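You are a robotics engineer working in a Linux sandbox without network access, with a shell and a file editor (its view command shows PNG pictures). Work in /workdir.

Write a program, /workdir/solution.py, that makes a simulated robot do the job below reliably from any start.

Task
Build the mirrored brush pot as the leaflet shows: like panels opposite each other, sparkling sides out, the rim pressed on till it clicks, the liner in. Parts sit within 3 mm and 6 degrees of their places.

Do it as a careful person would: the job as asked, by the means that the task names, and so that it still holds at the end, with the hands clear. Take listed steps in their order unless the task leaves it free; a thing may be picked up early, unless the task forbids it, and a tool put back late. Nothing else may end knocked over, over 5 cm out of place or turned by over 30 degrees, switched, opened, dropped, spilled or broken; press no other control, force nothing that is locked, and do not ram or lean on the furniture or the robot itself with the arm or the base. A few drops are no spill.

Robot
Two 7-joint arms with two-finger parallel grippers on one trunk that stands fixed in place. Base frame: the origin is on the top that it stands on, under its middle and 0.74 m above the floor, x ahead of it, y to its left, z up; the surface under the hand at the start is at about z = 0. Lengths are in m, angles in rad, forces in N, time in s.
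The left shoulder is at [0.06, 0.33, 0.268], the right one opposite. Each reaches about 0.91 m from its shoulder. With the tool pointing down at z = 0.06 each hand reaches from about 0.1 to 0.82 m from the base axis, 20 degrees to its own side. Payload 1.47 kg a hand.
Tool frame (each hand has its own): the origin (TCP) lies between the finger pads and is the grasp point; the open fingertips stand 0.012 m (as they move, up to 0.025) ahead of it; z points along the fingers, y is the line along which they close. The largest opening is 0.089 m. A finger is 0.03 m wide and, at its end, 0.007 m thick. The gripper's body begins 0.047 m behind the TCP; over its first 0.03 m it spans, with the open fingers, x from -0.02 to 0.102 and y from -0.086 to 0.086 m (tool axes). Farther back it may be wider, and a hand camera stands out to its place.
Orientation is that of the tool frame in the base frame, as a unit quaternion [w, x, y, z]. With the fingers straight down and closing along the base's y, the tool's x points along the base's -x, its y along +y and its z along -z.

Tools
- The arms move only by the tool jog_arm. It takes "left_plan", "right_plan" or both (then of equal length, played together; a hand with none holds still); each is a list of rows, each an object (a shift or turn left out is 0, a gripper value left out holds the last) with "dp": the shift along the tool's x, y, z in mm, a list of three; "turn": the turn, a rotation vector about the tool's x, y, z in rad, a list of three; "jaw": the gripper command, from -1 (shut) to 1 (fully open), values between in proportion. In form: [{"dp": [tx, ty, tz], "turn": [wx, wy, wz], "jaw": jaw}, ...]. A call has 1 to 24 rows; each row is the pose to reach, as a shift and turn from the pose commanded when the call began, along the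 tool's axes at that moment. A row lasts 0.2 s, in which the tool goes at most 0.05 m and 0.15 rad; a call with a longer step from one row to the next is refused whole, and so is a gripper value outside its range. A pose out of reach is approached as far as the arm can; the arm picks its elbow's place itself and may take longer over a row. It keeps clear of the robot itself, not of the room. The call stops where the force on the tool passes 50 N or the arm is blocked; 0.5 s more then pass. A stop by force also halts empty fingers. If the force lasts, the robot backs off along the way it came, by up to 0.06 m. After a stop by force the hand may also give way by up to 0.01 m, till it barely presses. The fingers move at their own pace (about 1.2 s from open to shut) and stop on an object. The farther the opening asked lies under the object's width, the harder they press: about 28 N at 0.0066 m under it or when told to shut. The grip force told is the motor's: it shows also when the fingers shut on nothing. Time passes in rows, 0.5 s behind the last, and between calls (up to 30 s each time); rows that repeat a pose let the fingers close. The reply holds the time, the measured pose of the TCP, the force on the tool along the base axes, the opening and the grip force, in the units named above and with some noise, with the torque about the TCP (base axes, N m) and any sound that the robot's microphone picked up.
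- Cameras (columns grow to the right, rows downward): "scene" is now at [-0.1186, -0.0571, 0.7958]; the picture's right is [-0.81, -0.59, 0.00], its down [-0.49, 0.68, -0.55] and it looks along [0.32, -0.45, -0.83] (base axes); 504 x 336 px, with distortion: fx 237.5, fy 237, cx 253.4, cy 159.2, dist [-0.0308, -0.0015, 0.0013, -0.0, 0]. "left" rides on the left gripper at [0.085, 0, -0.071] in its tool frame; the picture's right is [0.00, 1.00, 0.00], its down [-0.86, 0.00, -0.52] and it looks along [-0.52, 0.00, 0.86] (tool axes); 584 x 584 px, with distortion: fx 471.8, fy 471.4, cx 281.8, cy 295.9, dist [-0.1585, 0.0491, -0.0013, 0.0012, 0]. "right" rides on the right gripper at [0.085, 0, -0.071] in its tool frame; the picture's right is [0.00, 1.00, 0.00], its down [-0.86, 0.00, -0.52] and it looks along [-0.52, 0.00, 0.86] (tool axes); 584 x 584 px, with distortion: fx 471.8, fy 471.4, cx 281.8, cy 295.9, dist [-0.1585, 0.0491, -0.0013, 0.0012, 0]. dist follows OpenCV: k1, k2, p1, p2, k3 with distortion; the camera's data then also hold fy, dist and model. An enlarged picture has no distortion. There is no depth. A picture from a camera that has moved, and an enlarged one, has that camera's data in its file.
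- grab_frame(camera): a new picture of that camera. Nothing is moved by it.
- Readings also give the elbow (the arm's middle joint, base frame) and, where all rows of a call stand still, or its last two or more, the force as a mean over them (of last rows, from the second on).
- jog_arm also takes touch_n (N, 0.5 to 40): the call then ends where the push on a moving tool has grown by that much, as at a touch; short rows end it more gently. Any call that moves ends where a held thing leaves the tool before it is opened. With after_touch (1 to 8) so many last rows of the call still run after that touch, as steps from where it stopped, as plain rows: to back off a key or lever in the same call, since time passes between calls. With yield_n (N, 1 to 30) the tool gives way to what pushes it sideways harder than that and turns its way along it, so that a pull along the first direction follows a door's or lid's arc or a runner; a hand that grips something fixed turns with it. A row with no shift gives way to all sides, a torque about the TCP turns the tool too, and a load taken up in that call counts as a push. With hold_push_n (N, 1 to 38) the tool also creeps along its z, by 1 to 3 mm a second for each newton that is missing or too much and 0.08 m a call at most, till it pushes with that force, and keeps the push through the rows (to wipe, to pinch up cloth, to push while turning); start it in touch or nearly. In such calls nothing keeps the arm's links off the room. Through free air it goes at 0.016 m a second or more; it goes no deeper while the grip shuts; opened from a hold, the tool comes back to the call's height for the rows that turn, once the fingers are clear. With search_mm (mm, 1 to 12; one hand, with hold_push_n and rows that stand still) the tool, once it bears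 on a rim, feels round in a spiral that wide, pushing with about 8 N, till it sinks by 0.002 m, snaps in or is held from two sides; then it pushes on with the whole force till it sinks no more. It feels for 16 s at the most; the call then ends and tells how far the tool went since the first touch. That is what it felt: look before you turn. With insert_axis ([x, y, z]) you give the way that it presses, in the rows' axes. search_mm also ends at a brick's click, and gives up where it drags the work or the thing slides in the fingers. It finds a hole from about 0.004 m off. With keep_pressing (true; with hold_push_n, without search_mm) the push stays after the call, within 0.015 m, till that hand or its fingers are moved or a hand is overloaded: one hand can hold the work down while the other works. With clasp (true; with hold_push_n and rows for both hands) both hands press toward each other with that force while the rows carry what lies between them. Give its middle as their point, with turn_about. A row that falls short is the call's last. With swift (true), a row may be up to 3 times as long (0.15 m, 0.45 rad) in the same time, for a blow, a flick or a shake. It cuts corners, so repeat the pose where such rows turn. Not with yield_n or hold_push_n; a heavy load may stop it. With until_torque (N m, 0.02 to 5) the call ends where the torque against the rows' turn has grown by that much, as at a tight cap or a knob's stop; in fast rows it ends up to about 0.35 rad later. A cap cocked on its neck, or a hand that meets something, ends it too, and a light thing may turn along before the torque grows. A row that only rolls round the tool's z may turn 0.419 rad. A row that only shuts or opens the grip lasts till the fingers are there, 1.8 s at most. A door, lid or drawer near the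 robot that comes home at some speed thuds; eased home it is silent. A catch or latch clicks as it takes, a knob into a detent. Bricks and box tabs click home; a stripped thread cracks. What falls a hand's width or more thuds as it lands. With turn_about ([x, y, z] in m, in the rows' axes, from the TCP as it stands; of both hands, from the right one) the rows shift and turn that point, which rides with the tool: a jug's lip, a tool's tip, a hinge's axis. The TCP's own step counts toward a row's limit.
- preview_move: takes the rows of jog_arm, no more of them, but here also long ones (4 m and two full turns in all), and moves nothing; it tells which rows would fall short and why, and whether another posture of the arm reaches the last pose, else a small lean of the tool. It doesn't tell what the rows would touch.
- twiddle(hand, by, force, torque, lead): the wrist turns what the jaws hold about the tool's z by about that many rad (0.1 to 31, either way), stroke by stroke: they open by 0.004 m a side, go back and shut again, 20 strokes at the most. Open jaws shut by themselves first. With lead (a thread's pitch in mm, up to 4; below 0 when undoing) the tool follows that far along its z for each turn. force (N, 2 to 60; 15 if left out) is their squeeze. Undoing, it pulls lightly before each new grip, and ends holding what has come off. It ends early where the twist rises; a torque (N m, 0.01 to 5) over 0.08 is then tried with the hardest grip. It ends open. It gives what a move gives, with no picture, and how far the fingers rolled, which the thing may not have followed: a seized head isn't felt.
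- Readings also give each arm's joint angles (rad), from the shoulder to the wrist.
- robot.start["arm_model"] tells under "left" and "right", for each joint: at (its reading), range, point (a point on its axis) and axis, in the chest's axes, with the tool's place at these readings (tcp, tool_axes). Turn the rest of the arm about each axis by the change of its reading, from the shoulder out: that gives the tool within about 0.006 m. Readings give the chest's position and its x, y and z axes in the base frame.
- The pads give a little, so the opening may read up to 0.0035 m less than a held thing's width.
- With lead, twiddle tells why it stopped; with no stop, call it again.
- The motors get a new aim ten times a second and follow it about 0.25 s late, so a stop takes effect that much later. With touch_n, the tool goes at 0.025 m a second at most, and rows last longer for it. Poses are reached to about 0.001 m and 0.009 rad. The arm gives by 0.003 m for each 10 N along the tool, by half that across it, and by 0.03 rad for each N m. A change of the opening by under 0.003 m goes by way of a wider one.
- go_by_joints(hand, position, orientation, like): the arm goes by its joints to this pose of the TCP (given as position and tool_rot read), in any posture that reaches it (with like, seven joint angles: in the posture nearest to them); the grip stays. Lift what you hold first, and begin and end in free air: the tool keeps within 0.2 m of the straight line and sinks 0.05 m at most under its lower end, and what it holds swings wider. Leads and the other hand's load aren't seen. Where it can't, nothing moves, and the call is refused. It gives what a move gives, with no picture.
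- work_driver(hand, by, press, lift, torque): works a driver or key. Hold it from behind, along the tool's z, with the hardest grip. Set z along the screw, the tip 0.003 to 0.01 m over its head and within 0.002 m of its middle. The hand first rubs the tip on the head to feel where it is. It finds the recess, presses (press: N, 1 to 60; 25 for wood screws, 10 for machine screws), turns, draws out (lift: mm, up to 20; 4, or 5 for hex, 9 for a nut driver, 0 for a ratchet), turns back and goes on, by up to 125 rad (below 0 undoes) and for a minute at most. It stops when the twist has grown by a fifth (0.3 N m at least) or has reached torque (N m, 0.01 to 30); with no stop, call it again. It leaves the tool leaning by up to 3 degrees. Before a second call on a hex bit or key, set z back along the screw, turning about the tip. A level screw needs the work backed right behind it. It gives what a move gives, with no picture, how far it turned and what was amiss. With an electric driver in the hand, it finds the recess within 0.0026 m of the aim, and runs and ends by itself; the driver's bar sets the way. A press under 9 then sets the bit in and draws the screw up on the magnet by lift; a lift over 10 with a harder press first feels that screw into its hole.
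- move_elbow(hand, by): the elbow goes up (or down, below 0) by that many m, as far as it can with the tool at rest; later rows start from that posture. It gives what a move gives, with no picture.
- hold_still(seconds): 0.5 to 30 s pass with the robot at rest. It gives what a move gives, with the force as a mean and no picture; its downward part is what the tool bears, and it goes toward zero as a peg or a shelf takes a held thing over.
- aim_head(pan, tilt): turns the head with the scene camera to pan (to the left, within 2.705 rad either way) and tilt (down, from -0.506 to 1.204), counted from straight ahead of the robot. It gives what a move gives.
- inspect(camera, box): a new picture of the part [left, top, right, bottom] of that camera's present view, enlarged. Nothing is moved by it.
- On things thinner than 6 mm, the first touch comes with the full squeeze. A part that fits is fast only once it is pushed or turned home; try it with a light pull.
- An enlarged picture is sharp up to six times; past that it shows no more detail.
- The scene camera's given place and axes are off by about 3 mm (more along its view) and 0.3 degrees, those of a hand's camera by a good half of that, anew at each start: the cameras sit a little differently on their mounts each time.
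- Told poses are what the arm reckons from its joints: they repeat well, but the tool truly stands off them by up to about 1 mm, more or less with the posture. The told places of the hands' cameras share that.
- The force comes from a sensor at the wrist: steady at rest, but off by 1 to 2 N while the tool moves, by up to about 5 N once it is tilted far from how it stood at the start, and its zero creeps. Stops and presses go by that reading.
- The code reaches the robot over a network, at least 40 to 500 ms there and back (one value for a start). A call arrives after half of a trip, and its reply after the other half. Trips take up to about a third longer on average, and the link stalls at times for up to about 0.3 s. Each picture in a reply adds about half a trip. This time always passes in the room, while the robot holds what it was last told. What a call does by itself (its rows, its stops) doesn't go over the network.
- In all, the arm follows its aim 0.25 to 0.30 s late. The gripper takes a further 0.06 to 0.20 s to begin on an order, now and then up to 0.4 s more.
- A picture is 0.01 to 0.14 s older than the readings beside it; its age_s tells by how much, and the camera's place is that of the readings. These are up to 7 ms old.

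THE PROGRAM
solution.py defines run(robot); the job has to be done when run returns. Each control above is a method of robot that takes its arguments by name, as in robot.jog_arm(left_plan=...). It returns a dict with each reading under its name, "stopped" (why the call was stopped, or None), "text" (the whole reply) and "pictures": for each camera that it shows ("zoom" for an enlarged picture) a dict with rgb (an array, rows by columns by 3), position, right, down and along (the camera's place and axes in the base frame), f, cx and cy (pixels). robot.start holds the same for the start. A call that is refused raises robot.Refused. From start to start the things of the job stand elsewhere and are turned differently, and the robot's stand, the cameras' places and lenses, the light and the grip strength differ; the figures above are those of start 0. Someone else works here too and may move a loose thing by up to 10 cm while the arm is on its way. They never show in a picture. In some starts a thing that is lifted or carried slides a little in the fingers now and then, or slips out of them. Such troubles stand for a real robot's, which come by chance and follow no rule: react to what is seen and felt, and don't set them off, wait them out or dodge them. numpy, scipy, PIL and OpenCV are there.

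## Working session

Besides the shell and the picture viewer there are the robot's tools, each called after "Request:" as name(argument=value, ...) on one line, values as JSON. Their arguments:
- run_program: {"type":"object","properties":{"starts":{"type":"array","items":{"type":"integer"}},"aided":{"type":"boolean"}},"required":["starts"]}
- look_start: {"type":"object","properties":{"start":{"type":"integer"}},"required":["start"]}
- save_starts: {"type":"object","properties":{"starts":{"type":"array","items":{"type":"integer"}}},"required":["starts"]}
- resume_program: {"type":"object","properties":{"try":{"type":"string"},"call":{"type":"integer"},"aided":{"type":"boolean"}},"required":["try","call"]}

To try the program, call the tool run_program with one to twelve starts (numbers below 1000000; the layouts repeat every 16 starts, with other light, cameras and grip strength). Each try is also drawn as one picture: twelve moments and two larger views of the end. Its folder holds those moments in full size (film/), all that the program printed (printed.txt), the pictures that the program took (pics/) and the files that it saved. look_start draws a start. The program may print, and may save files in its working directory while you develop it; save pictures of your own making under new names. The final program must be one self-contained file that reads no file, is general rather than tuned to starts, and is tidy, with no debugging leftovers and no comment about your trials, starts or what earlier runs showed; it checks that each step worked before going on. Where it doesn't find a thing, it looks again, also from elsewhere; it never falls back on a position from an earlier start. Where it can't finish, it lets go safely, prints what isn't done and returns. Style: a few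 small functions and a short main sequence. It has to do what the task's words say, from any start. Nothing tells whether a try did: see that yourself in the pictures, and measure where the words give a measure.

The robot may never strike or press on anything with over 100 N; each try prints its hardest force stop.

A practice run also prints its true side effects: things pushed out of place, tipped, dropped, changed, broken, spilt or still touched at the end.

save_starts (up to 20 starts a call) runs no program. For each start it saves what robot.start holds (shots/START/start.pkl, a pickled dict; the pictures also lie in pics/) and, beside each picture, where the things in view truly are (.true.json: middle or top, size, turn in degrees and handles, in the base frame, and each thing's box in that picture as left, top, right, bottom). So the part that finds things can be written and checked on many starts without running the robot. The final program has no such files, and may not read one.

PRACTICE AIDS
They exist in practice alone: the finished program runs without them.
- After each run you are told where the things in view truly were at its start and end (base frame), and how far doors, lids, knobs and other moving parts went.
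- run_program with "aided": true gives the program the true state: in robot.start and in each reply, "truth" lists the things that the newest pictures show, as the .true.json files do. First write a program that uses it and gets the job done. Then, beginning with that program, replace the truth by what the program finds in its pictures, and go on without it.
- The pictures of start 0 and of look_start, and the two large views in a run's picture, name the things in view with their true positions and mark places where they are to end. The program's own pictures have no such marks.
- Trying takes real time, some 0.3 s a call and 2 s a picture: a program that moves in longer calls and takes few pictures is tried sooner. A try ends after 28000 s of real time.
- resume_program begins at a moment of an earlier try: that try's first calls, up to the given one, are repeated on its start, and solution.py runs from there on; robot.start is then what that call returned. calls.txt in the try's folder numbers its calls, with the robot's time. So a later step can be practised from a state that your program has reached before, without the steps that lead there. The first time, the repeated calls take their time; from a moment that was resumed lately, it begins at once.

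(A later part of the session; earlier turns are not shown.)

View /tmp/v.png

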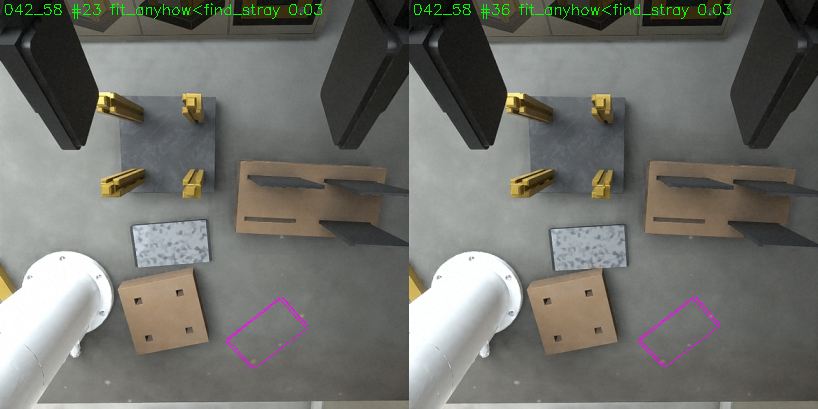

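```bash
cd /workdir && wc -l src/*.py && cat src/a_geom.py src/c_arm.py
```

```text
  229 src/a_geom.py
  285 src/b_vision.py
  178 src/c_arm.py
  213 src/d_bench.py
  160 src/e_handle.py
  201 src/f_stray.py
  179 src/g_main.py
 1445 total
"""Builds the mirrored brush pot with the right arm, guided by its hand camera, touch and sound.

Poses are 4x4 matrices in the base frame. A thing's frame lies in the middle of the face it stands on.
"""
import re
from collections import namedtuple
from contextlib import suppress
from copy import copy
from functools import cache
from itertools import product

import cv2
import numpy as np
from scipy.optimize import linear_sum_assignment
from scipy.spatial import ConvexHull, cKDTree
from scipy.spatial.transform import Rotation

MM = 0.001
QUARTER = np.pi / 2


class Trouble(Exception):
    """A step did not work out."""


class NoWay(Trouble):
    """The robot has refused a move."""


class Lost(Exception):
    """There is no way to go on."""


# ---------------------------------------------------------------- poses

def pose(x=0., y=0., z=0., yaw=0., pitch=0., roll=0.):
    T = np.eye(4)
    T[:3, :3] = Rotation.from_euler('ZYX', [yaw, pitch, roll]).as_matrix()
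    T[:3, 3] = x, y, z
    return T


def from_vector(v):
    """The pose of a shift and a rotation vector."""
    T = np.eye(4)
    T[:3, :3] = Rotation.from_rotvec(v[3:]).as_matrix()
    T[:3, 3] = v[:3]
    return T


def to_vector(T):
    return np.r_[T[:3, 3], Rotation.from_matrix(T[:3, :3]).as_rotvec()]


def inv(T):
    return np.linalg.inv(T)


def apply(T, points):
    return np.asarray(points) @ T[:3, :3].T + T[:3, 3]


def drawn_back(tool, by):
    return tool @ pose(z=-by)


def turned(T, count):
    return [pose(yaw=2 * np.pi * k / count) @ T for k in range(count)]


def settled(T):
    """The pose set flat on the table, if it nearly is."""
    return pose(*T[:2, 3], 0, yaw_of(T)) if T[2, 3] < 6 * MM and T[2, 2] > 0.998 else T


def raised(T, by):
    return pose(z=by) @ T


def yaw_of(T):
    return np.arctan2(T[1, 0], T[0, 0])


def wrap(angle):
    return (angle + np.pi) % (2 * np.pi) - np.pi


def norm(v):
    return np.linalg.norm(v, axis=-1)


def thinned(points, step):
    return points[np.unique(np.round(points / step), axis=0, return_index=True)[1]]


# ---------------------------------------------------------------- shapes (sizes in mm)

def rectangle(wide, deep, x=0, y=0):
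    return np.array([(-1, -1), (1, -1), (1, 1), (-1, 1)]) * (wide / 2, deep / 2) + (x, y)


def circle(radius):
    angles = np.arange(48) * np.pi / 24
    return radius * np.c_[np.cos(angles), np.sin(angles)]


def loop(outline, z):
    corners = [(x, y, z) for x, y in outline]
    return list(zip(corners, corners[1:] + corners[:1]))


def prism(outline, low, high):
    return loop(outline, low) + loop(outline, high) + [((x, y, low), (x, y, high)) for x, y in outline]


def sample(edges, least):
    """Points along edges, with the edges' directions."""
    points, ways = [], []
    for a, b in np.array(edges, float):
        count = max(least, round(norm(b - a) / 2))
        points += [a + (b - a) * (k + 0.5) / count for k in range(count)]
        ways += [(b - a) / norm(b - a)] * count
    return np.array(points) * MM, np.array(ways)


class Shape:
    """The edges that a camera can see of a thing, and the convex solids that it is made of."""

    def __init__(self, name, edges, solids, period=QUARTER, least=4):
        self.name, self.period = name, period
        self.points, self.ways = sample(edges, least)
        corners = [np.reshape(solid, (-1, 3)) * MM for solid in solids]
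        self.solids = [np.unique(ConvexHull(c).equations.round(6), axis=0) for c in corners]
        self.top = self.points[:, 2].max()
        self.middle = np.array([0, 0, self.points[:, 2].min() + self.top]) / 2

    def hides(self, eye, points):
        """Which points (in the thing's frame) lie behind it, seen from the eye."""
        hidden = np.zeros(len(points), bool)
        for planes in self.solids:
            height = planes[:, :3] @ eye + planes[:, 3] + 0.05 * MM
            slope = (points - eye) @ planes[:, :3].T + 1e-12
            at = -height / slope
            hidden |= np.where(slope < 0, at, 0).max(1).clip(0) < np.where(slope > 0, at, 1).min(1).clip(None, 1)
        return hidden

    def distance(self, points):
        """About how far each point lies outside the thing."""
        return np.min([(points @ planes[:, :3].T + planes[:, 3]).max(-1) for planes in self.solids], 0)


def placed(T, things):
    return [(shape, T @ inner) for shape, inner in things]


def joined(things):
    """One shape made of (shape, pose) pairs."""
    whole = copy(things[0][0])
    whole.points = np.vstack([apply(T, shape.points) for shape, T in things])
    whole.ways = np.vstack([shape.ways @ T[:3, :3].T for shape, T in things])
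    whole.solids = [planes @ inv(T) for shape, T in things for planes in shape.solids]
    whole.top = whole.points[:, 2].max()
    return whole


SIGNS = [(-1, -1), (1, -1), (1, 1), (-1, 1)]
POST_SECTION = [(-8, -8), (8, -8), (8, -2.5), (4, -2.5), (4, 2.5), (8, 2.5),
                (8, 8), (2.5, 8), (2.5, 4), (-2.5, 4), (-2.5, 8), (-8, 8)]
POST_CORE = rectangle(12, 12, -2, -2)
POST_LIPS = [rectangle(4, 5.5, 6, -5.25), rectangle(5.5, 4, -5.25, 6), rectangle(5.5, 5.5, 5.25, 5.25)]
TENON = prism(rectangle(8, 8), -8.5, 118.5) + loop(rectangle(5.6, 5.6), -11) + loop(rectangle(5.6, 5.6), 121)
PANEL_EDGES = prism(rectangle(62, 4), 4, 104) + loop(rectangle(58, 2.4), 0) + loop(rectangle(58, 2.4), 108)


def block(name, wide, deep, high, holes=()):
    body = prism(rectangle(wide, deep), 0, high)
    return Shape(name, body + [edge for hole in holes for edge in loop(hole, high)], [body],
                 period=QUARTER if wide == deep else np.pi)


FOOT = block('foot', 116, 116, 24, [rectangle(8.8, 8.8, 36 * i, 36 * j) for i, j in SIGNS])
POST_BLOCK = block('post block', 104, 104, 24)
PANEL_BLOCK = block('panel block', 178, 90, 34)
POST = Shape('post',
             [((x, y, 2), (x, y, 108)) for x, y in POST_SECTION] + loop(POST_CORE, 0) + loop(POST_CORE, 110) + TENON,
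             [TENON, prism(POST_CORE, 0, 110)] + [prism(lip, 2, 108) for lip in POST_LIPS])
GROOVE = Shape('groove', [((8, y, 25), (8, y, 105)) for y in (-2.5, 2.5)], [prism(rectangle(16, 16), 0, 110)])
SKIRTING = Shape('skirting', [((0, 0, 0), (300, 0, 0))], [prism(rectangle(300, 2, 150, -2), 0, 100)])
PANEL = Shape('panel', PANEL_EDGES, [PANEL_EDGES], least=8)
RIM = Shape('rim', prism(rectangle(94, 94), 0, 13) + prism(rectangle(56.7, 56.7), 0, 13),
            [prism(bar, 0, 13) for side in (-37.7, 37.7)
             for bar in (rectangle(94, 18.6, 0, side), rectangle(18.6, 94, side, 0))])
GEMS = MM * np.array([(x, y, 14) for i, j in SIGNS for x, y in rectangle(4, 4, 36 * i, 36 * j)])
LINER_MOUTH = Shape('mouth', loop(circle(25.45), 136), [prism(circle(26.95), 0, 136)], least=2)
LINER = Shape('liner', loop(circle(26.95), 0) + loop(circle(26.95), 136) + loop(circle(25.45), 136),
              [prism(circle(26.95), 0, 136)], period=0.01, least=2)
FINGER_SOLIDS = [prism(rectangle(31, 9, 0, 4.3), -42, 0.5), prism(rectangle(20, 16, 0, 8), -45, -6),
                 loop(rectangle(30, 16, 0, 16), -28) + loop(rectangle(36, 60, 0, 30), -75)]
FINGER = Shape('finger', FINGER_SOLIDS[0], FINGER_SOLIDS)
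PALM_SOLIDS = [prism(rectangle(127, 50, 43.5), -100, -47), prism(rectangle(90, 130), -150, -75),
               prism(rectangle(90, 90), -290, -150)]  # camera, gripper body and wrist
PALM = Shape('palm', PALM_SOLIDS[0] + PALM_SOLIDS[1], PALM_SOLIDS)


def fingertip(opening):
    """How far the fingertips stand ahead of the TCP."""
    return np.interp(opening, [0, 0.03, 0.055, 0.07, 0.089], [0.025, 0.0245, 0.022, 0.0185, 0.012])


def fingers(tool, opening):
    return [(FINGER, tool @ pose(yaw=side) @ pose(0, opening / 2, fingertip(opening))) for side in (0, np.pi)]


def coarse(shape):
    """The shape with fewer points, for quick tests."""
    shape = copy(shape)
    shape.points = thinned(shape.points, 4 * MM)
    return shape


@cache
def hand(opening):
    return coarse(joined([(PALM, pose())] + fingers(pose(), opening)))


def clearance(tool, opening, shape):
    """The gap between the hand and a shape, in whose frame the tool's pose is given."""
    return min(hand(opening).distance(apply(inv(tool), shape.points)).min(),
               shape.distance(apply(tool, hand(opening).points)).min())


# ---------------------------------------------------------------- the arm

FLIP = pose(roll=np.pi)
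WIDE_OPEN, SHUT = 0.089, 0.0015
TRAVEL_HEIGHT = 0.32
HIGH_TRAVEL = 0.47  # clears what the other hand holds
HAND = MM * np.array([(0, 0, -247, 65), (0, 0, -150, 45), (70, 0, -80, 40), (0, -20, -60, 45), (0, 20, -60, 45),
                      (0, -18, 12, 16), (0, 18, 12, 16)])  # wrist, body, camera, knuckles and fingers as balls
COLUMN_RADIUS, MAST_RADIUS = 0.065, 0.045
SHOULDER_HEIGHT, UPPER_ARM, FOREARM, WRIST_OFFSET = 0.268, 0.298, 0.351, 0.076


def angle_between(a, b, opposite):
    """The angle between two sides of a triangle."""
    return np.arccos((a * a + b * b - opposite * opposite) / (2 * a * b))


def downward(x=0., y=0., z=0., heading=0., lean=0.):
    """A pose of the tool with the fingers down, the camera toward heading and the wrist leaning that way."""
    return pose(x, y, z, heading, lean) @ FLIP


def twist_of(tool, bearing):
    """How far the hand is turned about its axis from having the camera toward the bearing."""
    *_, sine, cosine = Rotation.from_matrix((tool @ FLIP)[:3, :3]).as_quat()
    return wrap(2 * np.arctan2(sine, cosine) - bearing)


class Arm:
    def __init__(self, robot, hand):
        self.robot, self.hand = robot, hand
        self.base = pose(0.06, 0.33 if hand == 'left' else -0.33)
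        self.other, self.sounds, self.wall = None, [], -1.  # wall: the y at which the room ends
        self.failed = []  # grasps that did not work
        self.load = []  # what it holds, as (shape, pose in the tool's frame)
        self.read(robot.start)
        self.aim = self.lost_at = self.tool
        self.lens = robot.grab_frame(camera=hand)['pictures'][hand]
        self.mount, self.mount_error = inv(self.tool) @ told_camera(self.lens), np.eye(4)

    def read(self, reply):
        self.tool = pose(*reply[self.hand + '_position'])
        self.tool[:3, :3] = Rotation.from_quat(np.roll(reply[self.hand + '_tool_rot'], -1)).as_matrix()
        self.opening = reply[self.hand + '_opening']
        self.sounds += re.findall(r'\w+', str(reply.get('heard', '')))

    def command(self, aim, control, **arguments):
        """Makes a move and keeps track of the commanded pose and the load. Tells whether nothing was touched."""
        try:
            reply = control(**arguments)
        except self.robot.Refused as refusal:
            raise NoWay(refusal) from None
        self.read(reply)
        error, stopped = to_vector(inv(aim) @ self.tool), reply['stopped'] or ''
        lost = stopped or norm(error[:3]) > 2 * MM or norm(error[3:]) > 0.015
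        self.aim = self.tool if lost else aim @ from_vector(0.3 * error)
        if self.load and ('left the tool' in stopped or self.opening < SHUT):
            self.load, self.lost_at, self.other.lost_at = [], self.tool, self.tool
            raise Trouble('it slipped out of the fingers')
        if stopped and 'as much as was asked' not in stopped:
            raise Trouble(stopped)
        return not stopped

    def polar(self, T):
        """Bearing and radius of a pose from the arm's column."""
        x, y = (T - self.base)[:2, 3]
        return np.arctan2(y, x), np.hypot(x, y)

    def from_polar(self, bearing, radius, height, twist=0., lean=0.):
        return self.base @ pose(yaw=bearing) @ downward(radius, 0, height, twist, lean)

    def ease(self, T):
        """How well a tool pose suits the arm: the room to spare in m, less for a leaning, twisted or far hand."""
        balls, tilt = apply(T, HAND[:, :3]), np.arccos(np.clip(-T[2, 2], -1, 1))
        radii, shoulder = norm(balls[:, :2] - self.base[:2, 3]), apply(inv(T) @ self.base, (0, 0, SHOULDER_HEIGHT))
        fold = np.hypot(norm(shoulder[:2]) - WRIST_OFFSET, shoulder[2] - HAND[0, 2]) - 0.104
        room = np.min([radii - COLUMN_RADIUS, norm(balls[:, :2]) - MAST_RADIUS, balls[:, 1] - self.wall - 0.02], 0)
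        spare = min(0.03, 1.5 * fold, *(room - HAND[:, 3]))
        failures = sum(norm(T[:3, 3] - F[:3, 3]) < 0.012 and np.allclose(T, F, atol=0.22) for F in self.failed)
        return (spare + 3 * min(spare - 0.005, 0) - 0.02 * tilt - 0.2 * max(tilt - 0.8, 0) - 0.02 * failures
                - 0.15 * max(abs(twist_of(T, self.polar(T)[0])) - 2.6, 0) ** 2 - 0.05 * max(radii.max() - 0.35, 0))

    def roomy(self, T, least_radius=0.):
        """The pose shifted out from the column, and so far off the wall that the hand can turn there."""
        bearing, radius = self.polar(T)
        T = pose(*apply(pose(yaw=bearing), (max(least_radius - radius, 0), 0, 0))) @ T
        return pose(y=max(self.wall + 0.13 - min(T[1, 3], apply(T, HAND[0, :3])[1] + 0.03), 0)) @ T

    def jog(self, path, opening=None, **options):
        """Leads the tool through the poses. Tells whether it got there without a touch."""
        jaw = {} if opening is None or self.load else {'jaw': 2 * opening / WIDE_OPEN - 1}
        for first in range(0, len(path), 24):
            steps = [to_vector(inv(self.aim) @ T) for T in path[first:first + 24]]
            rows = [dict(dp=list(step[:3] / MM), turn=list(step[3:]), **jaw) for step in steps]
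            options[self.hand + '_plan'] = rows
            if not self.command(self.aim @ from_vector(steps[-1]), self.robot.jog_arm, **options):
                return False
        return True

    def move(self, T, stride=0.04, **options):
        """Goes straight to a pose."""
        whole = to_vector(inv(self.aim) @ T)
        count = min(24, int(max(norm(whole[:3]) / stride, norm(whole[3:]) / 0.12)) + 1)
        return self.jog([self.aim @ from_vector(whole * (k + 1) / count) for k in range(count)], **options)

    def posture(self, T):
        """Rough joint angles for a tool pose, with the elbow high over the table."""
        x, y, z = apply(inv(self.base) @ T, HAND[0, :3])
        bearing, pointing = np.arctan2(y, x), np.arcsin(T[:2, 2] @ (x, y) / np.hypot(x, y) * 0.999)
        out, up = np.hypot(x, y) - WRIST_OFFSET * np.cos(pointing), z - WRIST_OFFSET * np.sin(pointing) - SHOULDER_HEIGHT
        reach = np.clip(np.hypot(out, up), 0.06, 0.64)
        shoulder = np.arctan2(out, up) - angle_between(UPPER_ARM, reach, FOREARM) - 0.177
        elbow = np.pi - angle_between(UPPER_ARM, FOREARM, reach) + 0.4
        side = 1 if self.hand == 'right' else -1
        return [side * bearing, shoulder, 0., elbow, 0., np.pi - shoulder - elbow - pointing, -side * twist_of(T, bearing)]

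    def swing(self, T):
        """Goes to a pose by the joints, which keeps the elbow from sinking toward the table."""
        rotation = np.roll(Rotation.from_matrix(T[:3, :3]).as_quat(), 1)
        self.command(T, self.robot.go_by_joints,
                     hand=self.hand, position=list(T[:3, 3]), orientation=list(rotation), like=self.posture(T))

    def cross(self, start, end, least_radius):
        for go, T in ((self.move, start), (self.move, self.roomy(start, least_radius)),
                      (self.swing, self.roomy(end, least_radius)), (self.move, end)):
            if not np.allclose(T, self.aim, atol=0.015):
                go(T)

    def travel(self, T, opening=None, height=TRAVEL_HEIGHT):
        """Goes to a pose over the top of everything, round the arm's column."""
        if norm(T[:2, 3] - self.aim[:2, 3]) > 0.015 or norm(to_vector(inv(self.aim) @ T)[3:]) > 0.2:
            height = HIGH_TRAVEL if self.other.load else height
            ends = [raised(end, max(height - end[2, 3], 0)) for end in (self.aim, T)]
            try:
                self.cross(*ends, 0.)
            except NoWay:
                self.cross(*ends, 0.28)
        if opening and abs(opening - self.opening) > 2 * MM:
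            self.grip(opening)
        self.move(T)

    def grip(self, opening):
        self.jog([self.aim], opening)

    def close_on(self, grasp, width, play=2.5 * MM):
        """Feels its way to a grasp along the fingers, and shuts them on something of that width."""
        self.failed.append(grasp)
        self.move(drawn_back(grasp, norm(grasp[:3, 3] - self.aim[:3, 3]) - 0.015))
        self.move(grasp, touch_n=5)
        if norm(self.tool[:3, 3] - grasp[:3, 3]) > 1.2 * play:
            raise Trouble('the fingers met something on their way')
        self.grip(0)
        if abs(self.opening - width) > play or self.opening < SHUT:
            raise Trouble('the fingers missed the part')
        self.failed.pop()

    def let_go(self, retreat=0.07):
        self.load = []
        self.grip(min(self.opening + 0.015, WIDE_OPEN))
        self.move(drawn_back(self.aim, retreat), 0.015)

    def looking_down(self, distance):
        """The tool poses in which the camera looks straight down at the origin."""
        return turned(downward(z=distance), 12) @ inv(self.mount)

    def look(self, points=None):
        """A picture from the hand camera, enlarged to the points if there are any."""
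        if points is None:
            data = self.robot.grab_frame(camera=self.hand)['pictures'][self.hand]
        else:
            pixels, size = project(self.lens, self.tool @ self.mount, points), np.array(self.lens['rgb'].shape[1::-1])
            half = min(np.ptp(pixels, axis=0).max() / 2 + 24, size.min() / 2)
            middle = np.clip((pixels.min(0) + pixels.max(0)) / 2, half, size - half)
            box = [int(v) for v in np.r_[middle - half, middle + half]]
            data = self.robot.inspect(camera=self.hand, box=box)['pictures']['zoom']
        return Picture(data, told_camera(data) @ self.mount_error, fingers(self.tool, self.opening))
```

```bash
cd /workdir && cat src/f_stray.py src/g_main.py
```

```text
# ---------------------------------------------------------------- parts that have gone astray

def upside_down(shape):
    return pose(*2 * shape.middle, yaw=QUARTER * (shape is POST), roll=np.pi)


def sideways(x, z):
    return downward(x, 0, z, np.pi, -QUARTER)


# ways: the poses in which it has the same outline; pinches: where to pick it up; holds: the left hand's grips;
# both with the width between the fingers
Handling = namedtuple('Handling', 'ways pinches holds')
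HANDLING = {
    POST: Handling(turned(pose(), 4) + turned(upside_down(POST), 4), [(pose(z=z), 0.016) for z in (0.07, 0.09, 0.11)],
                   [(sideways(0.008, 0.018), 0.016)]),
    PANEL: Handling(turned(pose(), 2) + turned(upside_down(PANEL), 2),
                    [(pose(z=z, yaw=QUARTER), 0.062) for z in (0.075, 0.09)] + [(pose(0.012, 0, 0.088), 0.004)],
                    [(sideways(0.02, 0.018), 0.004), (pose(yaw=QUARTER) @ sideways(0.008, 0.02), 0.062)]),
    RIM: Handling(turned(pose(), 4), [(pose(0, 0.0375, 0.0065), 0.019), (pose(0, 0.0375, 0.0065, roll=QUARTER), 0.013)],
                  [(sideways(0.045, 0.0065) @ pose(yaw=side), 0.013) for side in (QUARTER, -QUARTER)]),
    LINER: Handling(turned(pose(), 24), [(pose(z=z), 0.054) for z in (0.08, 0.115)],
                    [(sideways(0.008, 0.02), 0.054)])}
MISTAKES = {  # by what a first fit may be off, in rounds
    POST: [turned(pose(), 18), [pose(z=z * MM) for z in range(-18, 19, 6)]],
    PANEL: [[pose(z=z * MM) for z in range(-42, 43, 6)]],
    RIM: [[pose(x, y) for x, y in product((0, -0.0186, 0.0186), repeat=2)]],
    LINER: [[pose(z=z) for z in (0, -LINER.top, LINER.top)]]}
MEETING = -1.065, 0.58, 0.3  # where the left hand takes a part: bearing, radius and height from its column
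PARKING = {'left': (0., 0.3, 0.38), 'right': (-0.8, 0.3, 0.38)}
PICK_SPARE = 0.012


def unexplained(cloud, bench):
    """The points of a cloud that belong to nothing known, without lone specks."""
    known = joined(bench.things())
    outside = (known.distance(cloud) > MM) & (cKDTree(known.points).query(cloud)[0] > 6 * MM)
    cloud = thinned(cloud[outside & (norm(cloud[:, :2] - bench.arm.base[:2, 3]) > COLUMN_RADIUS + 0.015)], 3 * MM)
    return cloud[cKDTree(cloud).query(cloud, 4)[0][:, 3] < 7 * MM]


def fit_anyhow(shape, T, pictures):
    """A stray part's pose from several pictures, and how well it is seen there, above all its two ends."""
    pictures, ends = Pictures(pictures[1:]), copy(shape)
    outer = np.abs(shape.points - shape.middle)[:, 2] > shape.middle[2] - MM
    ends.points, ends.ways = shape.points[outer], shape.ways[outer]

    def judged(guess):
        found, score = fit(shape, guess, pictures, ROUGH, ROUGH)
        return found, min(score, (score + shows(pictures, ends, found, 1)) / 2)

    for mistakes in MISTAKES[shape]:
        T, best = max(map(judged, T @ mistakes), key=lambda result: result[1])
    return T, best


def top_shows(bench, shape, T):
    """Above 0 if the liner's mouth or the rim's gems are seen where that pose has them, below 0 if they are not."""
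    x, y, z = T[:3, 2]
    if z < -0.35:
        return 0
    bench.view_aslant(apply(T, 2 * shape.middle), np.arctan2(y, x) + QUARTER * (z > 0.8))  # from aside: no glare
    picture = bench.arm.look(apply(T, shape.points[shape.points[:, 2] > shape.top - MM]))
    if shape is LINER:
        return fit(LINER_MOUTH, T, picture, leeway(3, 3), LEVEL)[1] - 0.6
    yellowness = lookup(colour_ratios(picture.rgb) - bench.grey, picture.project(apply(T, GEMS))[None])[0, :, 1]
    _log('gems', yellowness * 100, picture.sees(apply(T, GEMS), bench.things()).sum())
    return (0.18 - yellowness.clip(0, 0.4)) @ picture.sees(apply(T, GEMS), bench.things())


def find_stray(bench, shape, distance):
    """The pose of a part that lies anyhow, if it is found. Other unknown things round it are noted as clutter."""
    bearing, radius = bench.arm.polar(bench.arm.lost_at)
    places = [(bearing, np.clip(radius, 0.24, 0.4)), *product(np.arange(-2, 2.1, 0.8), (0.24,)),
              *product((-1.6, -1., 0.9, 1.5), (0.45,))]
    points = np.array([bench.arm.from_polar(*place, 0)[:3, 3] for place in places])
    for point in points[np.argsort(norm(points - points[0]))]:
        pictures = bench.look_round(point, distance, 0.2, 0.3)
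        clutter = unexplained(edge_cloud(pictures), bench)
        guesses = [fit_anyhow(shape, T, pictures) for T in likely_poses(shape, clutter)]
        guesses = [(T, score) for T, score in guesses if score > SEEN / 2 and apply(T, shape.points)[:, 2].min() > -0.015]
        for T, _ in sorted(guesses, key=lambda guess: -guess[1]):
            T, score = fit_anyhow(shape, T, bench.look_round(apply(T, shape.middle), 0.33, 0.25, 0.07))
            if score > 0.36 + 0.35 * norm((T - bench.arm.lost_at)[:2, 3]):  # the farther off, the surer it has to be
                bench.clutter = clutter[(shape.distance(apply(inv(T), clutter)) > 7 * MM) & (clutter[:, 2] > 3 * MM)]
                ways = T, T @ upside_down(shape)
                return max(ways, key=lambda way: top_shows(bench, shape, way)) if shape in STANDS else T
    return None


Pick = namedtuple('Pick', 'tool grip width firmness')


def picks(shape, T):
    """The ways to pinch a part from above. A post may be taken askew, since it rolls flat between the pads."""
    ways, pinches = HANDLING[shape][:2]
    skews = (0, 0.4, -0.4) if shape is POST else (0,)
    for way, (pinch, width), skew, pitch in product(ways, pinches, skews, np.arange(24) * np.pi / 12):
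        lying, aimed = T @ pose(yaw=skew), way @ pinch @ pose(pitch=pitch)
        if (lying @ aimed)[2, 2] < -0.65:
            for depth, side in product((0.0015, 0.006, 0.014), (0, np.pi)):
                grip = aimed @ pose(z=depth - fingertip(width), yaw=side)
                yield Pick(lying @ grip, grip, width, depth - 0.03 * abs(skew) - 0.15 * norm(pinch[:3, 3] - shape.middle))


def best_pick(bench, shape, T, shut=False):
    """The pick that suits the arm best and keeps clear of the table and of everything else, with its merit."""
    around = coarse(bench.obstacles())
    floor = min(apply(T, shape.points)[:, 2].min(), 0) - MM

    def merit(pick):
        opening = 0. if shut else pick.width + PICK_SPARE
        gap = min(clearance(pick.tool, opening, around), 5 * MM)
        if shut:
            return bench.arm.ease(pick.tool) + 8 * gap - 0.2 * pick.tool[2, 2]
        gap = min(gap, clearance(pick.grip, opening, shape) + 2 * MM)
        lowest = min(apply(pick.tool, hand(width).points)[:, 2].min() for width in (pick.width, opening))
        return bench.arm.ease(pick.tool) + pick.firmness + 8 * gap - 40 * max(floor - lowest, 0)

    return max(((merit(pick), pick) for pick in picks(shape, T)), key=lambda entry: entry[0])


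def best_shift(bench, shape, T):
    """The free shift over the table after which a part is picked best, with that pick's merit."""
    around = bench.obstacles()

    def gap(shift):
        return min(around.distance(apply(shift @ T, shape.points)).min(),
                   shape.distance(apply(inv(shift @ T), around.points)).min(), 0)

    shifts = [pose(*way) for length in (0.013, 0.028, 0.05) for way in circle(length)[::4]]
    return max(((best_pick(bench, shape, shift @ T)[0], shift) for shift in shifts if gap(shift) > gap(pose()) - MM),
               key=lambda entry: entry[0], default=(-np.inf, None))


def loosen(bench, shape, T, merit):
    """Frees a part that is hemmed in: slides it under the shut fingertips, and spreads them to make room."""
    arm, pick = bench.arm, best_pick(bench, shape, T, shut=True)[1]
    elsewhere, shift = best_shift(bench, shape, T)
    _log('loosen %.3f %.3f' % (merit, elsewhere), shift is not None and shift[:2, 3] * 1000)
    arm.travel(drawn_back(pick.tool, 0.16), SHUT)
    arm.move(pick.tool, touch_n=3)
    if elsewhere > max(merit + 0.025, -0.04):
        arm.move(shift @ arm.aim, 0.003, hold_push_n=6)
    arm.move(drawn_back(arm.aim, 0.003))
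    for opening in min(pick.width + 0.03, WIDE_OPEN), pick.width + 0.006:
        arm.grip(opening)
    arm.move(drawn_back(arm.aim, 0.16))
    for stand, place in list(bench.where.items()):
        if norm((place - T)[:2, 3]) < 0.2:
            bench.confirm(stand, place)


Pass = namedtuple('Pass', 'giving taking hold width')


def best_pass(arm, level, shape, held):
    """Poses of the right and the left hand in which the held part can pass between them."""
    def merit(way):
        gap = clearance(inv(way.taking) @ way.giving, round(arm.opening + 0.015, 3), hand(way.width + 0.02))
        return arm.ease(way.giving) + 4 * min(gap, 0.015) + 30 * min(gap, 0) + 0.001 * way.taking[2, 0]

    rolls = level @ [pose(yaw=k * np.pi / 8) for k in range(-6, 7)]
    return max((Pass(taking @ inv(hold) @ way @ inv(held), taking, hold, width) for taking, way, (hold, width)
                in product(rolls, HANDLING[shape].ways, HANDLING[shape].holds)), key=merit)


def hand_over(bench):
    """Gives the held part to the left hand, which turns it upright to be gripped anew."""
    arm, helper, (shape, held) = bench.arm, bench.helper, bench.arm.load[0]
    level = helper.from_polar(*MEETING, 0, -QUARTER)
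    arm.travel(best_pass(arm, level, shape, held).giving)
    giving, taking, hold, width = best_pass(arm, level, shape, measure_load(arm))
    arm.travel(giving)
    for T in level, taking:
        helper.move(drawn_back(T, 0.1), opening=width + 0.02)
    helper.close_on(taking, width, 4 * MM)
    helper.load = [(shape, inv(hold))]
    arm.let_go(0.16)
    for T in level, level @ pose(yaw=-np.arctan2(hold[2, 1], hold[2, 0])):
        helper.move(T)


def put_down(bench, arm):
    """Sets what a hand holds on a free place of the table."""
    things = cKDTree(bench.obstacles().points[:, :2])
    x, y = max(product(np.arange(0.26, 0.4, 0.02), np.arange(-0.6, -0.05, 0.02)),
               key=lambda point: min(things.query(point)[0], 0.09) - 0.1 * norm(point - arm.tool[:2, 3]))
    place = arm.from_polar(*arm.polar(pose(x, y)), 0.01)
    arm.travel(raised(place, 0.16))
    arm.move(place, 0.008, touch_n=4)
    arm.let_go()


def park(arm):
    if arm.opening < WIDE_OPEN - 2 * MM:
        arm.let_go(0.1)
        arm.grip(WIDE_OPEN)
    arm.travel(arm.from_polar(*PARKING[arm.hand]), height=0.38)


# ---------------------------------------------------------------- the job

ORDER = [POSTS] * 4 + [MIRRORS] * 2 + [GLITTERS] * 2 + [RIMS, LINERS]


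class Errand:
    """One part on its way to the foot. Each step returns the step that is to follow."""

    def __init__(self, bench, kind):
        self.bench, self.arm, self.helper, self.kind = bench, bench.arm, bench.helper, kind
        self.home, self.spot, self.setbacks, self.tried = None, None, 0, False
        self.distances = [0.4, 0.33, 0.45]  # from which to search for it, if it goes astray

    def fetch(self):
        """Takes the part from its stand, or back from the left hand."""
        bench, kind = self.bench, self.kind
        stand = kind.shape if self.helper.load else kind.stand
        bench.where.update(placed(self.helper.tool, self.helper.load))
        bench.find(FOOT)
        bench.survey([stand])
        if stand in bench.where and not bench.stock(stand, kind):
            bench.take_stock(stand)
        if not bench.stock(stand, kind):
            return self.fetch if self.helper.load else self.retrieve
        place, grip, spot = choose(bench, kind, stand)
        take_hold(bench, stand, place @ grip, kind.width)
        self.home, self.spot = place if bench.contents(stand) else None, spot
        self.arm.load = [(kind.shape, inv(grip))]
        bench.take_out(stand, place)
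        if self.helper.load:
            park(self.helper)
        self.arm.move(raised(self.arm.aim, 0.03), 0.006)
        return self.set_in

    def set_in(self):
        insert(self.bench, self.kind, self.spot)
        self.arm.let_go()
        self.arm.lost_at = self.arm.tool
        if self.kind is LINERS:
            centre_liner(self.bench)
        elif not straighten(self.bench) and self.kind.shape is PANEL:
            return self.pull_out
        return None if sits(self.bench, FOOT, self.kind, self.spot) else self.look_for

    def pull_out(self):
        """Lifts a panel that has caught on the lip of a groove."""
        grip = hold_on_foot(self.bench, self.spot, self.kind.grips, self.kind.width)
        self.arm.load = [(PANEL, inv(grip))]
        self.arm.move(raised(self.arm.aim, 0.12), 0.006)
        return self.set_in

    def look_for(self):
        """Looks whether the part has dropped into its spot or back into its stand."""
        bench, kind = self.bench, self.kind
        if sits_after_all(bench, FOOT, kind, self.spot) and (kind is not RIMS or clicked(self.arm)):
            return None
        if self.home is not None and sits_after_all(bench, kind.stand, kind, self.home):
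            bench.parts[kind.stand], self.spot = UNSORTED[kind.stand], None
            return self.fetch
        bench.strays.add(kind.shape)
        return self.retrieve

    def retrieve(self):
        """Picks the part up from wherever it lies."""
        bench, arm, shape = self.bench, self.arm, self.kind.shape
        if not self.distances:
            raise Lost('the %s is nowhere to be seen' % self.kind.name)
        self.spot = None
        T = find_stray(bench, shape, self.distances[0])
        if T is None:
            self.distances.pop(0)
            raise Trouble('it was not found')
        if shape is self.kind.stand and T[2, 2] > 0.99:
            bench.where[shape] = T
            return self.fetch
        merit, pick = best_pick(bench, shape, T)
        _log('picks %.3f' % merit, pick.width, round(arm.ease(pick.tool), 3), round(1000 * clearance(pick.tool, pick.width + PICK_SPARE, bench.obstacles())), np.round([*arm.polar(pick.tool), pick.tool[2, 3], np.arccos(-pick.tool[2, 2])], 2).tolist())
        if merit < 0 and self.tried:
            self.tried = False
            loosen(bench, shape, T, merit)
            return self.retrieve
        self.tried = True
        arm.travel(drawn_back(pick.tool, 0.16), pick.width + PICK_SPARE)
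        arm.close_on(pick.tool, pick.width, 4 * MM)
        arm.load = [(shape, inv(pick.grip))]
        arm.move(raised(drawn_back(arm.aim, 0.02), 0.02), 0.006)
        return self.regrip

    def regrip(self):
        hand_over(self.bench)
        self.bench.view([raised(self.bench.find(FOOT), 0.075)], 0.33)
        straighten(self.bench)
        return self.fetch

    def regroup(self):
        """Frees the empty hands after a trouble, and goes on from where the part is now."""
        bench, kind = self.bench, self.kind
        free_hands(bench)
        bench.forget(kind.shape)
        if self.arm.load or self.helper.load:
            return self.regrip if self.arm.load else self.fetch
        if self.spot is not None:
            return self.look_for
        self.setbacks += 1
        if kind.shape in bench.strays and (kind.shape is kind.stand or self.setbacks % 3):
            return self.retrieve
        bench.forget(kind.stand)
        return self.fetch


def free_hands(bench):
    """Draws back the hands that hold nothing."""
    for arm in bench.arm, bench.helper:
        with suppress(Trouble):
            arm.jog([arm.aim] * 8)
    if not bench.arm.load:
        bench.arm.let_go()
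    if not bench.helper.load:
        park(bench.helper)


def pursue(name, step, recover):
    """Follows a step and those that it leads to until none is left. After a trouble it goes on with recover."""
    for _ in range(40):
        try:
            _log('== step', name, getattr(step, '__name__', ''))
            step = step()
        except Trouble as trouble:
            print('%s: %s' % (name, trouble))
            step = recover
        if step is None:
            return
    raise Lost('too much went wrong with the %s' % name)


def persist(bench, name, action):
    """Repeats an action of the empty hand until it works."""
    def again():
        free_hands(bench)
        action(bench)

    pursue(name, lambda: action(bench), again)


def look_over(bench):
    park(bench.helper)
    bench.survey(list(STANDS))
    bench.calibrate()


def add(bench, kind):
    errand = Errand(bench, kind)
    pursue(kind.name, errand.fetch, errand.regroup)
    bench.parts[FOOT].append((kind, errand.spot))


def withdraw(bench):
    """Leaves both hands empty and clear of everything."""
    for arm in bench.arm, bench.helper:
        with suppress(Trouble):
            if arm.load:
                put_down(bench, arm)
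            park(arm)


def run(robot):
    bench = Bench(robot)
    try:
        persist(bench, 'survey', look_over)
        add(bench, ORDER[0])
        persist(bench, 'foot', make_room)
        for kind in ORDER[1:]:
            add(bench, kind)
        print('The pot is built.')
    except Lost as reason:
        print('Not set in: %s (%s).' % (', '.join(kind.name for kind in ORDER[len(bench.parts[FOOT]):]), reason))
    withdraw(bench)
```

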